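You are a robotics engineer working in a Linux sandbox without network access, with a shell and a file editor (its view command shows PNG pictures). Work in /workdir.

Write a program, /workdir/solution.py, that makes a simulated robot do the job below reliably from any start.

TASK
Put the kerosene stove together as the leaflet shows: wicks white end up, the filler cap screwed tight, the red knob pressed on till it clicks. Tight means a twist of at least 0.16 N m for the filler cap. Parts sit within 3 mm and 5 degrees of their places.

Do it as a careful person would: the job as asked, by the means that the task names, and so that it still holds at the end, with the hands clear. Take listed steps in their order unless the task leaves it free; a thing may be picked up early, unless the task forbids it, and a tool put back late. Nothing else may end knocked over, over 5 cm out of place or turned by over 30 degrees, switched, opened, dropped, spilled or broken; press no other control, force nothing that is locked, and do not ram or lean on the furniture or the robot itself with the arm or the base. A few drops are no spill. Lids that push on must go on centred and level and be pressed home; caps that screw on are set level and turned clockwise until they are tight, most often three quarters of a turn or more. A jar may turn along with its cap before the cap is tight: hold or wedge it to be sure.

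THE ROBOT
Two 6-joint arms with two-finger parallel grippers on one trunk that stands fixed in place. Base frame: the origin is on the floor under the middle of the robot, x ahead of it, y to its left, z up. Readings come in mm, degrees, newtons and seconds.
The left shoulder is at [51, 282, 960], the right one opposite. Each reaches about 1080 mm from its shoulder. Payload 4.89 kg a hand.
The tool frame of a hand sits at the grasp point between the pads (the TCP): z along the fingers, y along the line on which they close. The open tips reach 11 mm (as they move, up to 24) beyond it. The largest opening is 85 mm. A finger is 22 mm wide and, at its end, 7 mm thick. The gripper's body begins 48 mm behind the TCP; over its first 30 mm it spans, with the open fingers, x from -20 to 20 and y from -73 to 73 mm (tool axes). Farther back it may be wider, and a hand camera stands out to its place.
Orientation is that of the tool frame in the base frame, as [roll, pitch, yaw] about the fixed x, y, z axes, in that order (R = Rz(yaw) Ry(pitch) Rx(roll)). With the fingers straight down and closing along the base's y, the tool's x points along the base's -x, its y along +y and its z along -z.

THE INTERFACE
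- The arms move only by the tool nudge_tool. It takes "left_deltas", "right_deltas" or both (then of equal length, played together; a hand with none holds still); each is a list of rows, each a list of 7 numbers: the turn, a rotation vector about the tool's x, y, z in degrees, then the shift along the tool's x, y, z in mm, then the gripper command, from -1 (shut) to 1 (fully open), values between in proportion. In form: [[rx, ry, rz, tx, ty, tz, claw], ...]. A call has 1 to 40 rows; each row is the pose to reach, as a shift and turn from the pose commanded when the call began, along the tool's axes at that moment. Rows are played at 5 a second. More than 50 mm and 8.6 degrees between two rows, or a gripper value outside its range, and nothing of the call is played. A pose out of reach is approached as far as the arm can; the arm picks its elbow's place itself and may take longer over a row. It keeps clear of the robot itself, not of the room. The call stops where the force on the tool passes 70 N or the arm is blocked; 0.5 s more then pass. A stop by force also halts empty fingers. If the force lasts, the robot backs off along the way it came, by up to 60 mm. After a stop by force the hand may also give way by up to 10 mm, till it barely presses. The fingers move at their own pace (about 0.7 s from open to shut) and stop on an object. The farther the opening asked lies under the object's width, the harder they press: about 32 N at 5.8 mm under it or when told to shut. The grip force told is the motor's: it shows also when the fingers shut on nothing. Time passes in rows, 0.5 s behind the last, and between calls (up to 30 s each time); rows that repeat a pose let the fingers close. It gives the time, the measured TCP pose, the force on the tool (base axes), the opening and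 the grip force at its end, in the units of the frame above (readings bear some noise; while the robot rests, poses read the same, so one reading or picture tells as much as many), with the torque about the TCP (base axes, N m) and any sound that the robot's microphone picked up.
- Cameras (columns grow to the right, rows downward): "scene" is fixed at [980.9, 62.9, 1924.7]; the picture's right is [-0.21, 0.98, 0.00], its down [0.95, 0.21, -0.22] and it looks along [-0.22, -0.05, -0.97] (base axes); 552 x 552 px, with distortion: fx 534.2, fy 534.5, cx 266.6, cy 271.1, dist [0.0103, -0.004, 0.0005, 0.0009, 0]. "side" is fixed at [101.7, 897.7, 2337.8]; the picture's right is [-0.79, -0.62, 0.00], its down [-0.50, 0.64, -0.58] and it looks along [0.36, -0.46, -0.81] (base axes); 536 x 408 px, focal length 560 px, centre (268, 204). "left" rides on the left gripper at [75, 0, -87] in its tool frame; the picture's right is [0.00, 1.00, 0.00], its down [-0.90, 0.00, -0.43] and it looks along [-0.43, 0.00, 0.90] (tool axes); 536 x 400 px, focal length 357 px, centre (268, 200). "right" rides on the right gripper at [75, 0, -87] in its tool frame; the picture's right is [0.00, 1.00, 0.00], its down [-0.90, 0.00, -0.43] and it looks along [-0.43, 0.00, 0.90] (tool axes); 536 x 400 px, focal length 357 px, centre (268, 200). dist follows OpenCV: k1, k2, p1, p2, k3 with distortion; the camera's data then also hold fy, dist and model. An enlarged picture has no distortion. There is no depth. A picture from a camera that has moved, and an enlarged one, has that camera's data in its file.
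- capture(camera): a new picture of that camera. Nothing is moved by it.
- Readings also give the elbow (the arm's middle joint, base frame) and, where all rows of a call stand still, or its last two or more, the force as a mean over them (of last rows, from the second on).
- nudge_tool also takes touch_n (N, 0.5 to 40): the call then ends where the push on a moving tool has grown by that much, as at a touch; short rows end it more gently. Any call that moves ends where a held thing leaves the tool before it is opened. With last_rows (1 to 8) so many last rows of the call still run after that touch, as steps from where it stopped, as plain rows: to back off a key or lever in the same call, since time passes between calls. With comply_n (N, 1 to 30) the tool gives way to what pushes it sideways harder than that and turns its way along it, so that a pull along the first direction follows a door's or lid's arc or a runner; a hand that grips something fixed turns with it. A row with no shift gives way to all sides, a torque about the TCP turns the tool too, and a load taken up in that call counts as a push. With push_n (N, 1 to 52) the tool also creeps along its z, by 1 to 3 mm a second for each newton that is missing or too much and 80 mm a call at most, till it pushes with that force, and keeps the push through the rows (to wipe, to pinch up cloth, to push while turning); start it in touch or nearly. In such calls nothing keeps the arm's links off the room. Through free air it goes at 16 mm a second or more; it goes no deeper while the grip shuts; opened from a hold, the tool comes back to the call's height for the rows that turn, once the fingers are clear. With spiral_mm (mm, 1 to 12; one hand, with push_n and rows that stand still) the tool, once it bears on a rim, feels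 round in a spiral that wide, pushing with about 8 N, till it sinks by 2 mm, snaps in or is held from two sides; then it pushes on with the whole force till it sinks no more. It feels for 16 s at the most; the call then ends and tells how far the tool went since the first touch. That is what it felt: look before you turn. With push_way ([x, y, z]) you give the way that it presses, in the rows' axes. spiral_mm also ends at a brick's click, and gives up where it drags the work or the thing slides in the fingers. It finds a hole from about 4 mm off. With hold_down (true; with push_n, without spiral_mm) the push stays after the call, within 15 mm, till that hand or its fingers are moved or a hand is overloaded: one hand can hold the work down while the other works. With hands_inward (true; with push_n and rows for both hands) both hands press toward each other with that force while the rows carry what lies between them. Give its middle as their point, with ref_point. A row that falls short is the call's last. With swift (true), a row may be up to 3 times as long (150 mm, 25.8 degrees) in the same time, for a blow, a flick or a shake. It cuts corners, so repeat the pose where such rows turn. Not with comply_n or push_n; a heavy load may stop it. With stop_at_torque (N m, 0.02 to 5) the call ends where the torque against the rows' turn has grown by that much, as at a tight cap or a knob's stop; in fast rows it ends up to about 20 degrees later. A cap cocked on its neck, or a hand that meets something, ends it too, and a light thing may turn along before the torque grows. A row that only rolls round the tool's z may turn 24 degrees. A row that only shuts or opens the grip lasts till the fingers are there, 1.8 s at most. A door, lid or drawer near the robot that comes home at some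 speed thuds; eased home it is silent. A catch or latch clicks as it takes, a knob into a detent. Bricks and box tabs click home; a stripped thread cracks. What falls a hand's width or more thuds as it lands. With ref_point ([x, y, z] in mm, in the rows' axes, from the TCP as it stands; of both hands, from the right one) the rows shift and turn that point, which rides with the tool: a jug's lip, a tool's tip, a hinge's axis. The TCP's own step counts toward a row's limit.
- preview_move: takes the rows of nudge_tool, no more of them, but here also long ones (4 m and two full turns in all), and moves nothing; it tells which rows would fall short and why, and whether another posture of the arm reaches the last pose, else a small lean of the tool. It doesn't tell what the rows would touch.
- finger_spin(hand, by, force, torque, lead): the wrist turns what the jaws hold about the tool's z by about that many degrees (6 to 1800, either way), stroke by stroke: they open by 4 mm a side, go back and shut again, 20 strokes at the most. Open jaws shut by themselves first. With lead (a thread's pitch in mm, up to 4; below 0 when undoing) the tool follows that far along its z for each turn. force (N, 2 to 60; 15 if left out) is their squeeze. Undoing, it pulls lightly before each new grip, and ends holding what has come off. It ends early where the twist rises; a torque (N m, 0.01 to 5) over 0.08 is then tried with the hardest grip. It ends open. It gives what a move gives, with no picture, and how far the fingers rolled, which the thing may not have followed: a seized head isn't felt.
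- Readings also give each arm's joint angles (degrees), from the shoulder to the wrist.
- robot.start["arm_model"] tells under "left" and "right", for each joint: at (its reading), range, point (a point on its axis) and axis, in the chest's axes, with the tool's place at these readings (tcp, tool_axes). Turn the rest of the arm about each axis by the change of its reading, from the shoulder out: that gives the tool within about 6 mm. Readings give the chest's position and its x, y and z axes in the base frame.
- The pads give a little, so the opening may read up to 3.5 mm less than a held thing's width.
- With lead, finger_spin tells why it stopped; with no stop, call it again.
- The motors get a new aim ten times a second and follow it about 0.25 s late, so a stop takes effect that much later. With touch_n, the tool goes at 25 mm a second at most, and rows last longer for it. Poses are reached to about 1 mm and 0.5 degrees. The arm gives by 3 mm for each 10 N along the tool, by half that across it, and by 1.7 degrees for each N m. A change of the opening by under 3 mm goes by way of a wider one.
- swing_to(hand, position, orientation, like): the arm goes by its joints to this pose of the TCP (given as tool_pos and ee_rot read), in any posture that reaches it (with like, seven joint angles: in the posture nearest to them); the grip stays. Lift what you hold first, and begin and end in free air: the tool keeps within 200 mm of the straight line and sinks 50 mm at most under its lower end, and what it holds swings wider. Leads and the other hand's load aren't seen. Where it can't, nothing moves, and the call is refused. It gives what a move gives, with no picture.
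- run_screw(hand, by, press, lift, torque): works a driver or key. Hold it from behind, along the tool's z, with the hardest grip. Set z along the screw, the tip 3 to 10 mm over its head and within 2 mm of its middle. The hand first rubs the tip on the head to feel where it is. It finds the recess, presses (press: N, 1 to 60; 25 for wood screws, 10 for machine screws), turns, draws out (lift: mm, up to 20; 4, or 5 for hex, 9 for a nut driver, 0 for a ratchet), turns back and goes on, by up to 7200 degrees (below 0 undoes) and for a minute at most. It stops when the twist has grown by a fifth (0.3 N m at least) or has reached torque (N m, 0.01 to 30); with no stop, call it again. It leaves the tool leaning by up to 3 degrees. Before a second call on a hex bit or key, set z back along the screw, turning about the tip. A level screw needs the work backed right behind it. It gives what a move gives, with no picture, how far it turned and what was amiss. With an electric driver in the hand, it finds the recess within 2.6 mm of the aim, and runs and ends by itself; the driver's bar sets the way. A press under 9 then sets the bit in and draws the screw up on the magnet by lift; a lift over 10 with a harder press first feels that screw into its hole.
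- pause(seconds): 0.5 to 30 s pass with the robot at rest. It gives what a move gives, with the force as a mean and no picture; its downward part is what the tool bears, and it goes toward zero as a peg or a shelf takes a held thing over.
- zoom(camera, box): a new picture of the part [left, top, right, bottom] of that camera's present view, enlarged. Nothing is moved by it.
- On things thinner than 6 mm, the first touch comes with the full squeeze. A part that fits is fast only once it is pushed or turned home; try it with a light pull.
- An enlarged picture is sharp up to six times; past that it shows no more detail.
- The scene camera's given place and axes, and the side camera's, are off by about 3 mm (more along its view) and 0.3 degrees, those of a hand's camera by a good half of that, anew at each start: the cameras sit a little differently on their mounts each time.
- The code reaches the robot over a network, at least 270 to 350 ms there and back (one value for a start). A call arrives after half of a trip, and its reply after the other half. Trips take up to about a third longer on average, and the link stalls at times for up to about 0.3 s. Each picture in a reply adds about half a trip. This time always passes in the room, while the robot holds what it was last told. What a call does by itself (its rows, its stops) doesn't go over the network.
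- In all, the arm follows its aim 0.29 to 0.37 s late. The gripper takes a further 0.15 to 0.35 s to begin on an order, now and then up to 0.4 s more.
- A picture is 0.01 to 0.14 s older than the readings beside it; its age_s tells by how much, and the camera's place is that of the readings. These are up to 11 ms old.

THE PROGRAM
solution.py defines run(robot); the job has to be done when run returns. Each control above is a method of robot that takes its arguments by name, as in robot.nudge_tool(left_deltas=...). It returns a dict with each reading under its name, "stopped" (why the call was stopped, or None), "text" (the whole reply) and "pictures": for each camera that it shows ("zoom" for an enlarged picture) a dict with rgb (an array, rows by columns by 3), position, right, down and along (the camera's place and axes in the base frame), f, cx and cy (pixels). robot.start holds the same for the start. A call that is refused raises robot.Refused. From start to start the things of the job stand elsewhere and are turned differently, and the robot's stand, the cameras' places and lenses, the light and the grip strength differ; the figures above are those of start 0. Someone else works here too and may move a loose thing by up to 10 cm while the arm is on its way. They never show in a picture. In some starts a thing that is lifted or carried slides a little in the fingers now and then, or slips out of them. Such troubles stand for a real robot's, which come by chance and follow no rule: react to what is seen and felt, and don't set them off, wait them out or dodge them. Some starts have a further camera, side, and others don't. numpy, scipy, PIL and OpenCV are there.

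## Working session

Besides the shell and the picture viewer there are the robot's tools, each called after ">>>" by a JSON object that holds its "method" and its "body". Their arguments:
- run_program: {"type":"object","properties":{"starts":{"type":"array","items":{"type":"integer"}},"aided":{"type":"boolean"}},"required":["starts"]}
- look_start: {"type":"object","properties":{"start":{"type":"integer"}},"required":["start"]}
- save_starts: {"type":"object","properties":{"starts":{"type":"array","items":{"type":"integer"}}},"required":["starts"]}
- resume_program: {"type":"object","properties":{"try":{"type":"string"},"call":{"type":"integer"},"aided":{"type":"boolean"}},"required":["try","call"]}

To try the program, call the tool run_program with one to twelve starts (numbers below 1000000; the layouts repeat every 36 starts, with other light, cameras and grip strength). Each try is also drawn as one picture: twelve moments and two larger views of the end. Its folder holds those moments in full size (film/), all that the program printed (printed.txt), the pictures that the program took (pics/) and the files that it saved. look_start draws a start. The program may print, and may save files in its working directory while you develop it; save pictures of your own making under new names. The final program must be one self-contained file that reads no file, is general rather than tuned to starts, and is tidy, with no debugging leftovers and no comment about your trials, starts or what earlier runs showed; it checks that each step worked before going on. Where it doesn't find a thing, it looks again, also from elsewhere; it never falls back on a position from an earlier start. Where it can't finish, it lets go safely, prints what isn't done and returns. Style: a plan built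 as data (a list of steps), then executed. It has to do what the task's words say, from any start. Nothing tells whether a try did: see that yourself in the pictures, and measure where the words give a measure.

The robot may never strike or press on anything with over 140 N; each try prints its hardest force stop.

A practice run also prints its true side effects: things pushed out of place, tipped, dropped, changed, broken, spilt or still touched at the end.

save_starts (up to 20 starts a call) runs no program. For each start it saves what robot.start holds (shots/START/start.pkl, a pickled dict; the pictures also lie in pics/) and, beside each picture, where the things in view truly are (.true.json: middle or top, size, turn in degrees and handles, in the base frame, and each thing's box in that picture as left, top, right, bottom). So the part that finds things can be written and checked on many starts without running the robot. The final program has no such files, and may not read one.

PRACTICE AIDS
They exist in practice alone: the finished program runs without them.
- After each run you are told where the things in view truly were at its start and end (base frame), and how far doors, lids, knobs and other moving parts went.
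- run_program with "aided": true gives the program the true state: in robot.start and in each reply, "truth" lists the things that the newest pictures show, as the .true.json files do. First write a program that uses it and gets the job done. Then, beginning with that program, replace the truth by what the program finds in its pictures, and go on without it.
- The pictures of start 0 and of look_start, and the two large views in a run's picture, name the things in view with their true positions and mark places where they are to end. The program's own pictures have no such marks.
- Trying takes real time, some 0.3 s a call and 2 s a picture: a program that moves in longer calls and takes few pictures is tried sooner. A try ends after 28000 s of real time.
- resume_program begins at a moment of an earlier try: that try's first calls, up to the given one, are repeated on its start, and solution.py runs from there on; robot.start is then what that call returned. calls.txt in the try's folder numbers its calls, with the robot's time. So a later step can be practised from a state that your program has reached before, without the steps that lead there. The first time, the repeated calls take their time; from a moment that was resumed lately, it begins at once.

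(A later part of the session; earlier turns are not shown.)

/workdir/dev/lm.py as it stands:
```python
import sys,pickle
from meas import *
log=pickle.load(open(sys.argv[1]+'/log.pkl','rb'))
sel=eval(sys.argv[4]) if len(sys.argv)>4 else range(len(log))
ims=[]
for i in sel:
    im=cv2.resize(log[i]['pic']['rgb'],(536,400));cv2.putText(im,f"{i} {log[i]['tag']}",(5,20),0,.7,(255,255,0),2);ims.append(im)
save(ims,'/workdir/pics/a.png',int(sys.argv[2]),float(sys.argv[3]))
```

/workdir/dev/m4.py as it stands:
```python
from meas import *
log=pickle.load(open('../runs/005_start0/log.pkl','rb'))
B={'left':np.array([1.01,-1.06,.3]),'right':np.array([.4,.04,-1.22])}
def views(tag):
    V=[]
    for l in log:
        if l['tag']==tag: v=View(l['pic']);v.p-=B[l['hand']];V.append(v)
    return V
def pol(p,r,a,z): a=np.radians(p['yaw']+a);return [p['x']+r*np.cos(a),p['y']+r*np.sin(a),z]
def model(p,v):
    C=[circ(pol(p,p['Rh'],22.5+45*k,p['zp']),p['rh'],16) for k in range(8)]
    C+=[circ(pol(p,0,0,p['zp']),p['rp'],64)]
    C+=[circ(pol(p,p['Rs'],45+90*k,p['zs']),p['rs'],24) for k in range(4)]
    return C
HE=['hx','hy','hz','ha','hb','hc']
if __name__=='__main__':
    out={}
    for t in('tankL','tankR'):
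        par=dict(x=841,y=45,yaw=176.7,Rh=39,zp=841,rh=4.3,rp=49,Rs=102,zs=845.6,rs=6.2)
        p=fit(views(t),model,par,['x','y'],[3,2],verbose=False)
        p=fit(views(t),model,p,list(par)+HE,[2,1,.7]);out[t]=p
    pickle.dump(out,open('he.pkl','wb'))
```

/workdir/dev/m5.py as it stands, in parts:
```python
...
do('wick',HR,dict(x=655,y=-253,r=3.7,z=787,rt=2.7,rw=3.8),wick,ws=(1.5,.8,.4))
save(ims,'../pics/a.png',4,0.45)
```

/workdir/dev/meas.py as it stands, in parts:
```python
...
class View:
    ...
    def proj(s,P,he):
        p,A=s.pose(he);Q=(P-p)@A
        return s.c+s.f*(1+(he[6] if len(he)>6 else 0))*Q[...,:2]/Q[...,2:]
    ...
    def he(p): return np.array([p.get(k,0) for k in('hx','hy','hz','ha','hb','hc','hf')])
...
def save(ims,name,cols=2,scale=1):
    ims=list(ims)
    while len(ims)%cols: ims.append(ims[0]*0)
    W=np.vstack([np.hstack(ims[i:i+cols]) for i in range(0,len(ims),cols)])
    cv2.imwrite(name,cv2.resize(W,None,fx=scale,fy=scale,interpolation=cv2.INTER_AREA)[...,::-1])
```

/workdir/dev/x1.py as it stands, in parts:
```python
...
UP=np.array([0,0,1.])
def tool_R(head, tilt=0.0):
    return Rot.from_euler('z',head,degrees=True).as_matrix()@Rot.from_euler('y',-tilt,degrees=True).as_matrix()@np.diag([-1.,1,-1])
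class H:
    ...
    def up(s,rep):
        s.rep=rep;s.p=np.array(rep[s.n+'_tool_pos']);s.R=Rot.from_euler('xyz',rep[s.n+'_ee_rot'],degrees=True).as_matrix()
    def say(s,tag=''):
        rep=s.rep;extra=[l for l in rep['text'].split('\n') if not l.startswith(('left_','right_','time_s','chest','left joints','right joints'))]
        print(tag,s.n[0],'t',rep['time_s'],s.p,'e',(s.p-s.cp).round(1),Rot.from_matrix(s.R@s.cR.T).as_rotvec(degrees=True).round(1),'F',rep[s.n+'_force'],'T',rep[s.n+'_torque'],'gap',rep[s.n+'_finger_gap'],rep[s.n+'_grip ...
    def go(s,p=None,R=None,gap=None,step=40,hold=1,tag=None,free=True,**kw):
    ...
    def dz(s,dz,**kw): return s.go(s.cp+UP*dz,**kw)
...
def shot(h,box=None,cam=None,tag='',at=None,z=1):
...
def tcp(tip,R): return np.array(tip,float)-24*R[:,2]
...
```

>>> {"method": "resume_program", "body": {"try": "010_start0", "call": 109, "aided": true}}

```text
start 0: the program ran to its end; ended at 589 s after 123 calls; force stops 0; side effects: none; picture: runs/011_start0/film.png
truly, at the start (base frame, mm): stove tank middle [841.0, 45.0, 794.0], turned -93.0 degrees; wick middle [658.0, -181.0, 766.0], turned -93.0 degrees; wick middle [657.0, -217.0, 766.0], turned -93.0 degrees; wick middle [655.0, -253.0, 766.0], turned -93.0 degrees; wick middle [653.0, -288.0, 766.0], turned -93.0 degrees; wick middle [696.0, -182.0, 766.0], turned -93.0 degrees; wick middle [695.0, -218.0, 766.0], turned -93.0 degrees; wick middle [693.0, -254.0, 766.0], turned -93.0 degrees; wick middle [691.0, -290.0, 766.0], turned -93.0 degrees; inner chimney middle [788.0, -356.0, 777.0], turned 46.0 degrees; outer chimney middle [955.0, -352.0, 787.0], turned -153.0 degrees; heat shield middle [948.0, -183.0, 795.0], turned -88.0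 degrees; flame spreader middle [784.0, -260.0, 753.0], turned -93.0 degrees; stove post middle [674.0, 434.0, 818.0], turned -93.0 degrees; stove post middle [672.0, 388.0, 818.0], turned -93.0 degrees; stove post middle [670.0, 342.0, 818.0], turned -93.0 degrees
truly, at the end (base frame, mm): stove tank middle [841.0, 45.0, 794.0], turned -93.0 degrees; wick middle [800.0, -20.0, 826.0], turned 17.0 degrees; wick middle [656.0, -258.0, 766.0], turned -96.0 degrees; wick middle [873.0, 41.0, 844.0], turned 163.0 degrees; wick middle [695.0, -223.0, 766.0], turned -94.0 degrees; wick middle [694.0, -259.0, 766.0], turned -93.0 degrees; wick middle [693.0, -295.0, 766.0], turned -91.0 degrees; inner chimney middle [840.0, 45.0, 877.0], turned 56.0 degrees; outer chimney middle [841.0, 44.0, 872.0], turned -138.0 degrees; heat shield middle [836.0, 29.0, 880.0], turned -75.0 degrees; flame spreader middle [841.0, 47.0, 920.0], turned -79.0 degrees; stove post middle [909.0, -30.0, 888.0], turned -93.0 degrees; stove post middle [765.0, -23.0, 888.0], turned -91.0 degrees; stove post middle [917.0, 113.0, 888.0], turned -93.0 degrees; stove post middle [773.0, 122.0, 888.0], turned -93.0 degrees; pan support middle [873.0, 346.0, 751.0], turned -90.0 degrees
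  881.6] e [ 0.5 -0.6 -1.6] [-0.   0.1 -0.1] F [-0.4, 0.0, 0.8] T [-0.02, 0.0, 0.0] gap 11.5 31.8 
lift l t 492.4 [660.9 343.6 997. ] e [ 0.3 -0.8 -0.9] [-0.   0.1 -0.1] F [0.1, 0.1, -0.5] T [0.01, 0.0, -0.01] gap 11.5 31.7 
over l t 496.9 [908.4 116.1 984.7] e [ 0.2  0.2 -1.4] [-0.   0.1 -0.1] F [-0.3, 0.1, -0.7] T [0.04, -0.02, -0.01] gap 11.5 31.5 
touch l t 503.3 [909.1 115.8 951.8] e [ 0.9 -0.1  0. ] [-0.  -0.  -0.1] F [-0.3, -0.3, 0.5] T [0.0, -0.09, 0.05] gap 11.5 31.5 stopped in row 28 (left hand): TOUCH
  bottom [  0.9  -0.  815.2]
press l t 505.3 [909.6 115.8 951.8] e [ 1.4 -0.1  4. ] [-0.   0.1 -0.1] F [-2.1, -0.5, 6.6] T [0.01, 0.09, -0.03] gap 11.5 32.3 
  bottom [  1.4  -0.  815.2]
grip post l t 518.9 [663.4 391.2 883.4] e [ 0.7  0.4 -0.2] [-0.1  0.   0.1] F [0.3, -0.4, 0.9] T [0.01, 0.01, 0.0] gap 11.3 32.1 
lift l t 522.6 [664.1 391.7 999.1] e [1.  0.6 0.3] [-0.1  0.   0. ] F [0.7, 0.0, -0.2] T [-0.02, 0.02, 0.02] gap 11.3 31.7 
over l t 530.0 [754.1 -20.5 988.4] e [-1.4 -0.3  0. ] [-0.  0.  0.] F [-0.4, 0.5, -1.1] T [0.01, 0.01, 0.01] gap 11.3 31.5 
touch l t 532.3 [754.3 -21.7 983.4] e [-1.2 -1.5  0. ] [-0.  0.  0.] F [-0.1, 0.0, 0.2] T [-0.01, -0.04, 0.0] gap 11.3 31.8 stopped in row 7 (left hand): TOUCH
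  bottom [ -1.7  -1.6 845. ]
spiral l t 545.2 [754.3 -17.4 952.7] e [0. 0. 0.] [0. 0. 0.] F [0.8, 0.1, 1.0] T [-0.02, -0.02, -0.02] gap 11.3 31.7 the left tool went since the first touch: [0.3, 4.0, -30.4] | stopped in row 4 (left hand): it sank and bears again, or is held from two sides; the commanded pose is now the measured one
  bottom [ -1.7   2.7 814.3]
press l t 547.1 [754.1 -17.4 952.7] e [-0.2  0.   4. ] [-0.  -0.1 -0. ] F [-0.1, 0.4, 7.5] T [0.01, 0.04, -0.02] gap 11.3 32.1 
  bottom [ -1.9   2.7 814.3]
grip post l t 560.4 [664.9 437.  882. ] e [ 0.2  0.2 -1.3] [-0.1  0.3 -0. ] F [-1.0, 0.4, 0.3] T [0.01, 0.0, -0.02] gap 11.7 31.5 
lift l t 564.4 [664.6 437.  997. ] e [-0.1  0.1 -1. ] [-0.1  0.2 -0. ] F [-0.3, 0.9, 0.1] T [0.0, 0.02, -0.01] gap 11.7 31.7 
over l t 572.4 [899.9 -29.  986.4] e [ 0.3 -0.7 -0.5] [ 0.1 -0.1  0. ] F [-0.2, 0.3, -0.7] T [-0.02, -0.02, 0.03] gap 11.7 31.9 
touch l t 578.8 [900.5 -28.3 952.2] e [ 0.9 -0.   0. ] [ 0.1 -0.2  0. ] F [-0.2, 0.4, 1.7] T [-0.03, -0.06, 0.03] gap 11.7 32.0 stopped in row 28 (left hand): TOUCH
  bottom [  1.   -0.3 815.2]
press l t 580.7 [900.2 -28.4 952.2] e [ 0.6 -0.1  4. ] [ 0.1 -0.3  0. ] F [-0.1, -0.3, 6.3] T [0.04, 0.03, -0.02] gap 11.7 31.9 
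  bottom [  0.7  -0.4 815.2]
```

```bash
cd /workdir; head -44 runs/011_start0/printed.txt | cut -c1-200; python3 dev/lm.py runs/011_start0 5 0.6 '[1,2,3,6,7,8,9,10,11,12,13,14,15,16,17]'
```

```text
inner r t 331.5 [ 782.5 -357.4  819.6] e [ 0.2 -0.2  1.1] [-0.  0. -0.] F [-0.4, -0.7, 0.4] T [-0.05, -0.01, 0.0] gap 74.7 0.0 
grip r t 333.8 [ 782.5 -357.5  819.8] e [ 0.2 -0.3  1.3] [-0.   0.1 -0. ] F [-0.5, 0.2, -0.5] T [0.0, 0.01, -0.01] gap 55.2 31.2 
lift r t 338.3 [ 782.2 -358.7  958.7] e [-0.  -1.1  0.1] [-0.   0.1 -0. ] F [0.4, 0.0, -0.5] T [0.02, -0.03, 0.01] gap 55.2 31.9 
over r t 345.0 [835.5  43.3 932.9] e [0.1 0.6 0.8] [-0.1  0.   0. ] F [-0.8, 0.2, -0.3] T [-0.01, -0.01, 0.01] gap 55.2 32.2 
touch r t 347.7 [835.6  42.4 927.2] e [ 0.2 -0.3  0. ] [-0.1 -0.1  0. ] F [-0.1, 0.1, 1.7] T [0.01, -0.04, -0.03] gap 55.2 31.5 stopped in row 7 (right hand): TOUCH
  bottom [  0.2  -0.1 847.4]
press r t 349.7 [835.4  42.5 927. ] e [-0.  -0.2  3.8] [-0.  -0.4  0. ] F [-1.9, -0.1, 5.7] T [-0.06, -0.13, -0.03] gap 55.2 32.1 
  bottom [ -0.   -0.  847.2]
open r t 352.3 [835.3  42.5 927. ] e [-0.1  0.   0. ] [-0.1 -0.  -0. ] F [0.6, -0.8, 0.3] T [0.0, 0.0, 0.0] gap 70.4 0.0 
up r t 355.0 [835.7  42.5 967.9] e [ 0.2  0.  -2.1] [-0.1  0.2  0. ] F [0.4, -0.4, -0.1] T [0.0, -0.02, -0.02] gap 70.4 0.1 
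spreader r t 363.4 [ 777.8 -260.4  777.2] e [-0.5  0.4 -0.7] [ 0.  -0.  -0.1] F [-0.3, 0.7, 0.2] T [0.02, 0.01, 0.02] gap 30.4 0.3 
grip r t 365.4 [ 778.2 -260.3  778.3] e [-0.1  0.5  0.4] [ 0.  -0.  -0.1] F [-0.2, 1.3, 2.8] T [-0.05, 0.04, 0.0] gap 13.7 32.0 
lift r t 370.2 [ 780.2 -262.   978.1] e [ 1.4 -0.9  0.1] [ 0.1 -0.  -0.1] F [0.2, 0.5, -0.8] T [0.02, 0.03, 0.03] gap 13.7 32.6 
over r t 376.1 [835.6  44.3 960. ] e [0.6 0.8 1.7] [ 0.  -0.2  0.1] F [0.5, 0.4, 2.9] T [-0.04, -0.13, 0.02] gap 13.7 32.1 
touch r t 378.5 [834.7  43.6 958.2] e [-0.3  0.1  0. ] [-0.   0.1  0.1] F [0.2, -0.2, -0.3] T [-0.01, 0.05, 0.02] gap 13.7 31.5 stopped in row 5 (right hand): TOUCH
  bottom [ -0.3   0.1 919.9]
press r t 380.5 [833.7  43.4 954.5] e [-1.3 -0.1  0.3] [-0.   0.1  0.1] F [0.7, -0.1, -1.2] T [-0.02, 0.01, -0.01] gap 13.7 31.8 
  bottom [ -1.3  -0.1 916.2]
open r t 382.2 [833.7  43.3 954.5] e [ 0.  -0.1  0. ] [0. 0. 0.] F [0.6, -0.2, -0.4] T [0.01, 0.0, -0.03] gap 27.6 0.1 
up r t 384.9 [834.3  43.  999.4] e [ 0.3 -0.2 -0.1] [0. 0. 0.] F [-0.1, -0.4, -1.0] T [0.02, 0.0, 0.02] gap 27.6 0.0 
outer r t 394.1 [ 957.2 -403.6  838.6] e [-0.6 -0.4  0.3] [-0.  -0.  -0.1] F [-0.4, 0.0, 0.3] T [-0.02, 0.02, -0.05] gap 15.8 0.0 
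grip r t 395.8 [ 957.1 -403.6  838.7] e [-0.7 -0.4  0.4] [-0.1 -0.1 -0.1] F [-0.3, 0.7, 0.4] T [-0.07, 0.03, 0.0] gap 4.1 28.9 
lift r t 400.5 [ 958.5 -404.3 1043.8] e [ 0.5 -0.8  0.4] [-0.1 -0.  -0.1] F [0.3, 0.5, -1.8] T [-0.11, -0.01, 0.01] gap 4.1 28.9 
over r t 408.3 [855.7  -4.7 943.5] e [-1.  -0.3 -1.1] [0.1 0.2 0.1] F [-0.4, -0.8, -2.0] T [-0.06, -0.03, -0.01] gap 4.1 28.9 
touch r t 411.0 [856.   -4.8 938.7] e [-0.7 -0.4  0. ] [0.1 0.  0.1] F [0.4, 0.5, 0.1] T [-0.03, -0.07, -0.02] gap 4.1 28.3 stopped in row 6 (right hand): TOUCH
  bottom [ -0.7  -0.4 840.1]
press r t 413.0 [856.4  -4.5 938.7] e [-0.3 -0.1  4. ] [ 0.2 -0.1  0.1] F [-1.2, -0.6, 6.8] T [-0.04, -0.06, 0.02] gap 4.1 29.3 
  bottom [ -0.3  -0.1 840.1]
open r t 415.0 [856.6  -4.4 938.7] e [0.2 0.1 0. ] [-0.   0.1  0. ] F [-0.6, 0.7, -0.1] T [-0.02, -0.03, 0.01] gap 11.0 0.1 
up r t 417.7 [856.7  -5.1 980.1] e [ 0.2 -0.3 -1.8] [-0.  0. -0.] F [0.1, 0.3, -0.5] T [-0.01, -0.01, 0.0] gap 11.0 0.0 
shield r t 425.9 [ 959.3 -255.8  852.4] e [-1.3 -0.2 -0.6] [-0.1 -0.1 -0. ] F [0.1, 0.5, 0.2] T [-0.03, 0.01, -0.04] gap 16.1 0.1 
grip r t 427.8 [ 959.3 -255.8  852.4] e [-1.3 -0.2 -0.6] [-0.2  0.  -0.1] F [-0.1, -0.3, 0.0] T [-0.06, -0.11, 0.01] gap 3.6 28.3 
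lift r t 432.5 [ 957.9 -256.3 1059.8] e [-2.7 -0.7  1.8] [-0.2  0.  -0.1] F [0.3, -0.4, -2.7] T [-0.15, -0.03, 0.01] gap 3.6 28.1 
over r t 439.0 [865.3 -24.9 944. ] e [ 0.1  0.2 -0. ] [-0.  -0.1 -0. ] F [0.1, 0.8, -1.7] T [-0.15, -0.04, 0.02] gap 3.6 28.3 
touch r t 441.5 [865.1 -25.5 939.4] e [-0.1 -0.4  0. ] [-0.1 -0.  -0. ] F [0.2, 0.3, -0.9] T [-0.15, 0.0, 0.01] gap 3.6 28.3 stopped in row 6 (right hand): TOUCH
  bottom [ -0.1  -0.4 827.4]
press r t 443.5 [865.3 -25.5 939.1] e [ 0.1 -0.4  3.7] [0. 0. 0.] F [0.3, -3.6, 3.2] T [-0.14, 0.05, 0.0] gap 3.6 28.8 
  bottom [  0.1  -0.4 827.1]
open r t 445.4 [865.3 -25.6 939.2] e [ 0.  -0.1  0.1] [-0.1 -0.  -0. ] F [0.3, 0.5, -0.7] T [0.01, 0.0, 0.01] gap 10.7 0.1 
up r t 448.1 [865.1 -24.5 981.4] e [-0.1  0.5 -1.4] [-0. -0. -0.] F [-0.1, 0.7, -0.2] T [-0.01, -0.01, 0.04] gap 10.7 0.0 
grip post l t 459.1 [657.2 299.3 883.5] e [-0.8  0.4 -0.1] [-0. -0. -0.] F [0.0, 0.4, -0.3] T [-0.02, 0.01, -0.02] gap 11.4 31.8 
lift l t 462.8 [657.2 298.  999.4] e [-0.6 -0.7  0.6] [-0.1 -0.  -0. ] F [0.1, 1.3, -1.0] T [0.01, 0.02, 0.0] gap 11.4 31.6 
over l t 466.7 [761.3 124.3 988.2] e [-0.7 -0.1 -0.2] [-0.1 -0.  -0. ] F [-0.3, 0.8, -0.7] T [-0.01, 0.01, 0.02] gap 11.4 31.9 
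touch l t 473.7 [762.3 124.8 953.5] e [0.3 0.4 0. ] [-0.  -0.2  0. ] F [-0.4, -0.4, 0.7] T [0.01, -0.02, 0.01] gap 11.4 31.1 stopped in row 27 (left hand): TOUCH
```

View /workdir/pics/a.png

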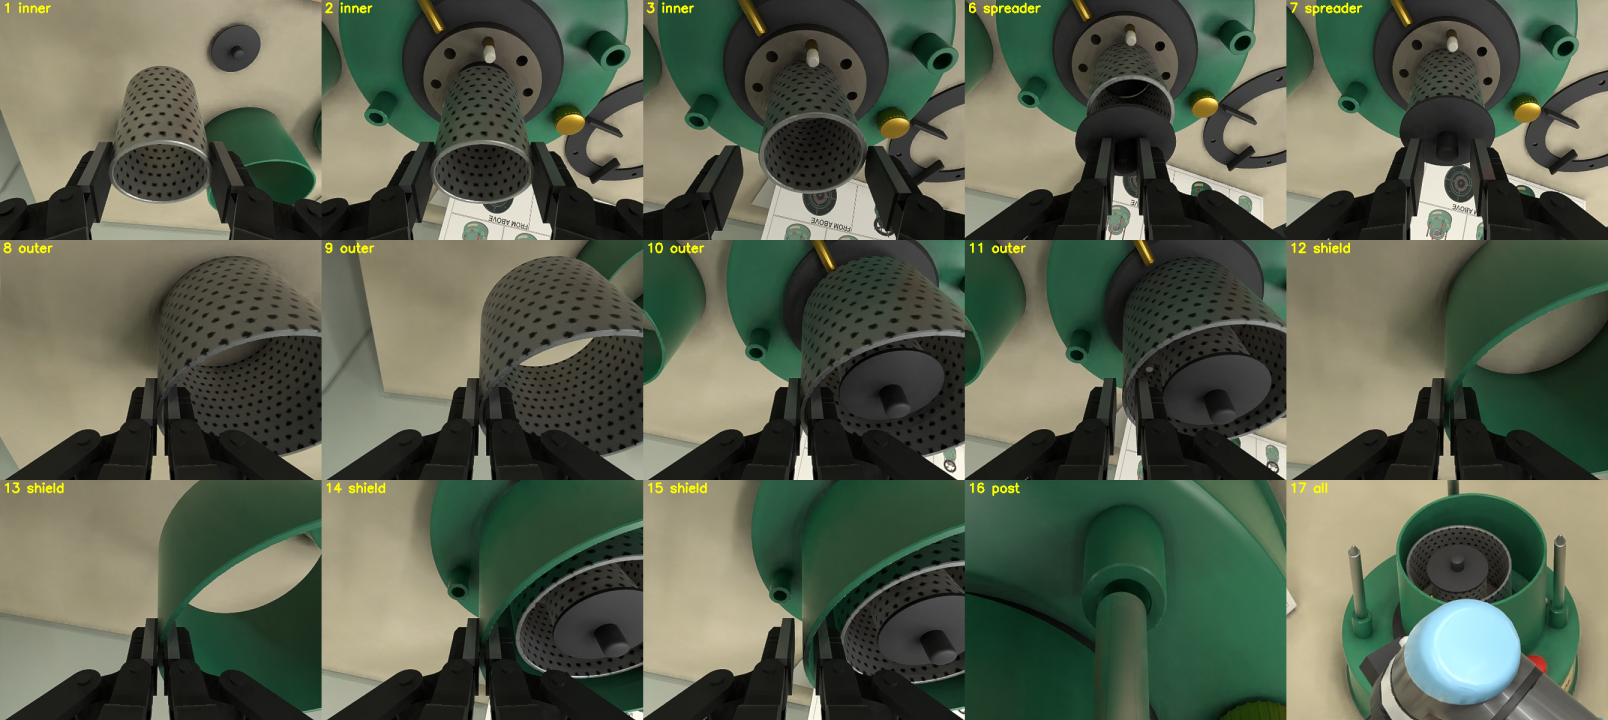

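```bash
cd /workdir
sed -n '47,50p;155,160p' runs/010_start0/calls.txt
cat > dev/e8.py <<'E'
np.set_printoptions(suppress=True)
def run(robot):
    g=H(robot,'left');h=H(robot,'right')
    c=np.array([873.2,345.9,0])
    for tilt,r in ((0,64),(20,64)):
        R=tool_R(0,tilt);p=c+[-r,0,0]
        g.go(tcp(p+UP*850,R),R,gap=24);g.go(tcp(p+UP*(744+11*np.sin(np.radians(tilt))),R),step=15);g.go(gap=0,hold=1,tag='grip')
        shot(g,tag='ring');g.dz(10,step=2,free=False,tag='lift');g.dz(60,step=10,tag='lift');shot(g,tag='ring')
        g.up(robot.pause(seconds=10));g.say('pause');shot(g,tag='ring')
        g.dz(-60,step=10);g.dz(-15,step=1.5,touch_n=4,tag='down');g.go(gap=24);g.dz(80)
    h.go([650,-170,950],tool_R(90,64.5))
    for hd in (0,90):
        g.go([650,250,950],tool_R(hd,0),gap=85,hold=4)
        for gap in ((85,10) if hd==0 else (10,)):
            g.go(gap=gap,hold=4);shot(h,tag='hand',at=g.p+UP*0,z=1)
    h.go([650,-170,1080],tool_R(90,64.5))
    g.go([650,250,950],tool_R(90,0),gap=10);shot(h,tag='hand')
    g.go([650,250,950],tool_R(0,0),gap=10);shot(h,tag='hand')
E
cat dev/x1.py dev/e8.py | sed 's/truth=rep.get(.truth.))/truth=rep.get("truth"),other=None)/' > solution.py
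```

```text
47 161.6 s nudge_tool
48 162.0 s zoom
49 165.4 s nudge_tool
50 167.5 s nudge_tool
155 420.4 s nudge_tool
156 422.0 s nudge_tool
157 422.4 s zoom
```

>>> {"method": "run_program", "body": {"starts": [0], "aided": true}}

```text
start 0: the program ran to its end; ended at 94 s after 40 calls; force stops 0; side effects: none; picture: runs/012_start0/film.png
truly, at the start (base frame, mm): stove tank middle [841.0, 45.0, 794.0], turned -93.0 degrees; wick middle [658.0, -181.0, 766.0], turned -93.0 degrees; wick middle [657.0, -217.0, 766.0], turned -93.0 degrees; wick middle [655.0, -253.0, 766.0], turned -93.0 degrees; wick middle [653.0, -288.0, 766.0], turned -93.0 degrees; wick middle [696.0, -182.0, 766.0], turned -93.0 degrees; wick middle [695.0, -218.0, 766.0], turned -93.0 degrees; wick middle [693.0, -254.0, 766.0], turned -93.0 degrees; wick middle [691.0, -290.0, 766.0], turned -93.0 degrees; inner chimney middle [788.0, -356.0, 777.0], turned 46.0 degrees; outer chimney middle [955.0, -352.0, 787.0], turned -153.0 degrees; heat shield middle [948.0, -183.0, 795.0], turned -88.0 degrees; flame spreader middle [784.0, -260.0, 753.0], turned -93.0 degrees; stove post middle [674.0, 434.0, 818.0], turned -93.0 degrees; stove post middle [672.0, 388.0, 818.0], turned -93.0 degrees; stove post middle [670.0, 342.0, 818.0], turned -93.0 degrees
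truly, at the end (base frame, mm): stove tank middle [841.0, 45.0, 794.0], turned -93.0 degrees; wick middle [658.0, -181.0, 766.0], turned -93.0 degrees; wick middle [657.0, -217.0, 766.0], turned -93.0 degrees; wick middle [655.0, -253.0, 766.0], turned -93.0 degrees; wick middle [653.0, -288.0, 766.0], turned -93.0 degrees; wick middle [696.0, -182.0, 766.0], turned -93.0 degrees; wick middle [695.0, -218.0, 766.0], turned -93.0 degrees; wick middle [693.0, -254.0, 766.0], turned -93.0 degrees; wick middle [691.0, -290.0, 766.0], turned -93.0 degrees; inner chimney middle [788.0, -356.0, 777.0], turned 46.0 degrees; outer chimney middle [955.0, -352.0, 787.0], turned -153.0 degrees; heat shield middle [948.0, -183.0, 795.0], turned -88.0 degrees; flame spreader middle [784.0, -260.0, 753.0], turned -93.0 degrees; stove post middle [674.0, 434.0, 818.0], turned -93.0 degrees; stove post middle [672.0, 388.0, 818.0], turned -93.0 degrees; stove post middle [666.0, 342.0, 818.0], turned -93.0 degrees
grip l t 7.1 [808.5 345.8 768.8] e [-0.5 -0.1  0.6] [ 0. -0. -0.] F [-0.9, 0.3, 0.3] T [-0.04, -0.27, -0.02] gap 6.0 31.0 
lift l t 10.1 [808.3 346.  777.9] e [-0.7  0.1 -0.3] [ 0.2 -0.  -0. ] F [0.1, -0.1, -4.1] T [-0.01, 0.23, -0.01] gap 6.0 31.0 
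lift l t 12.4 [808.6 345.6 838.4] e [-0.4 -0.3  0.2] [ 0.2 -0.  -0. ] F [-0.2, -0.7, -3.3] T [0.0, 0.27, -0.01] gap 6.0 31.3 
pause l t 23.9 [808.6 345.6 838.4] e [-0.4 -0.3  0.2] [ 0.2 -0.  -0. ] F [1.0, 0.1, -4.6] T [-0.01, 0.24, 0.02] gap 6.0 30.6 
down l t 29.6 [809.  345.5 769.1] e [ 0.  -0.4  0. ] [-0.  -0.9 -0. ] F [0.2, 0.0, -1.9] T [0.01, 0.28, 0.01] gap 6.0 31.9 stopped in row 10 (left hand): TOUCH
grip l t 39.1 [801.  345.6 769.7] e [ 0.  -0.2 -0.4] [-0.1 -0.  -0. ] F [1.2, 0.0, 0.2] T [-0.02, 0.12, -0.01] gap 6.0 32.0 
lift l t 41.9 [801.7 346.3 779.7] e [ 0.7  0.5 -0.4] [ 0.1  0.1 -0.1] F [0.1, -0.4, -4.2] T [0.01, 0.34, -0.03] gap 6.0 31.8 
lift l t 44.2 [802.1 345.4 839.6] e [ 1.1 -0.4 -0.5] [ 0.1  0.1 -0.1] F [0.1, -0.1, -4.2] T [0.0, 0.31, 0.05] gap 6.0 31.3 
pause l t 55.7 [802.2 345.4 839.6] e [ 1.2 -0.4 -0.5] [ 0.1  0.1 -0.1] F [0.3, 0.5, -3.3] T [0.0, 0.3, -0.02] gap 6.0 31.1 
down l t 61.5 [801.6 345.3 769.8] e [ 0.6 -0.5  0. ] [ 0.1 -0.5  0. ] F [0.7, -0.5, -3.2] T [-0.04, 0.31, -0.03] gap 6.0 31.6 stopped in row 10 (left hand): TOUCH
```

```bash
cd /workdir; python3 dev/lm.py runs/012_start0 4 0.8
```

```text
(no output)
```

View /workdir/pics/a.png

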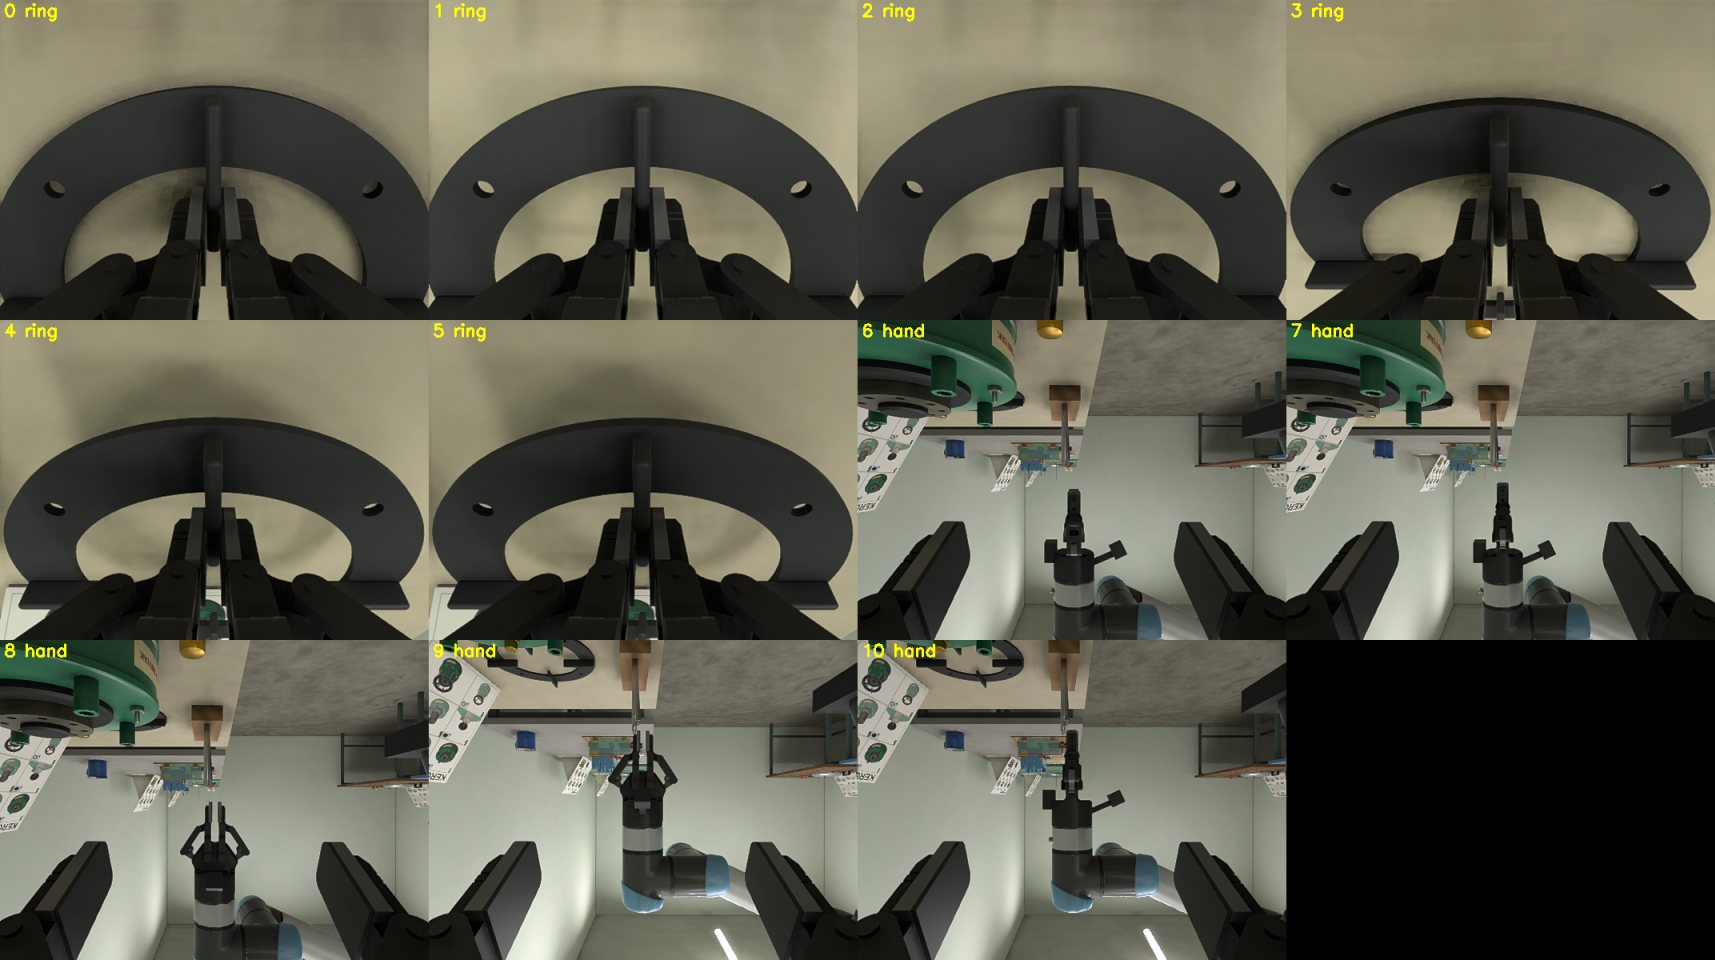

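```bash
cd /workdir/dev; python3 - <<'E'
from m4 import *
log=pickle.load(open('../runs/012_start0/log.pkl','rb'));he=pickle.load(open('he.pkl','rb'));h=np.array([he['tankR'][k] for k in HE])
ims=[]
for i in (7,8,10):
    v=View(log[i]['pic']);v.p-=B['right']
    s=0.5 if i<10 else 0.5
    X,Z=np.meshgrid(np.arange(-130,130,s),np.arange(40,-320,-s))
    uv=v.proj(np.stack([650-X,250+0*X,950-Z],-1),h).astype('f4')
    im=cv2.remap((np.sqrt(v.rgb/255.)*255).astype('u1'),uv[...,0],uv[...,1],cv2.INTER_CUBIC)
    for x in range(-120,130,20): cv2.line(im,(int((x+130)/s),0),(int((x+130)/s),720),(255,0,0) if x else (0,0,255),1);cv2.putText(im,str(x),(int((x+130)/s),12),0,.35,(0,0,0))
    for z in range(20,-320,-20): cv2.line(im,(0,int((40-z)/s)),(520,int((40-z)/s)),(255,0,0) if z else (0,0,255),1);cv2.putText(im,str(z),(0,int((40-z)/s)),0,.4,(0,0,0))
    ims.append(im)
save(ims,'../pics/a.png',3,1)
E
```

```text
(no output)
```

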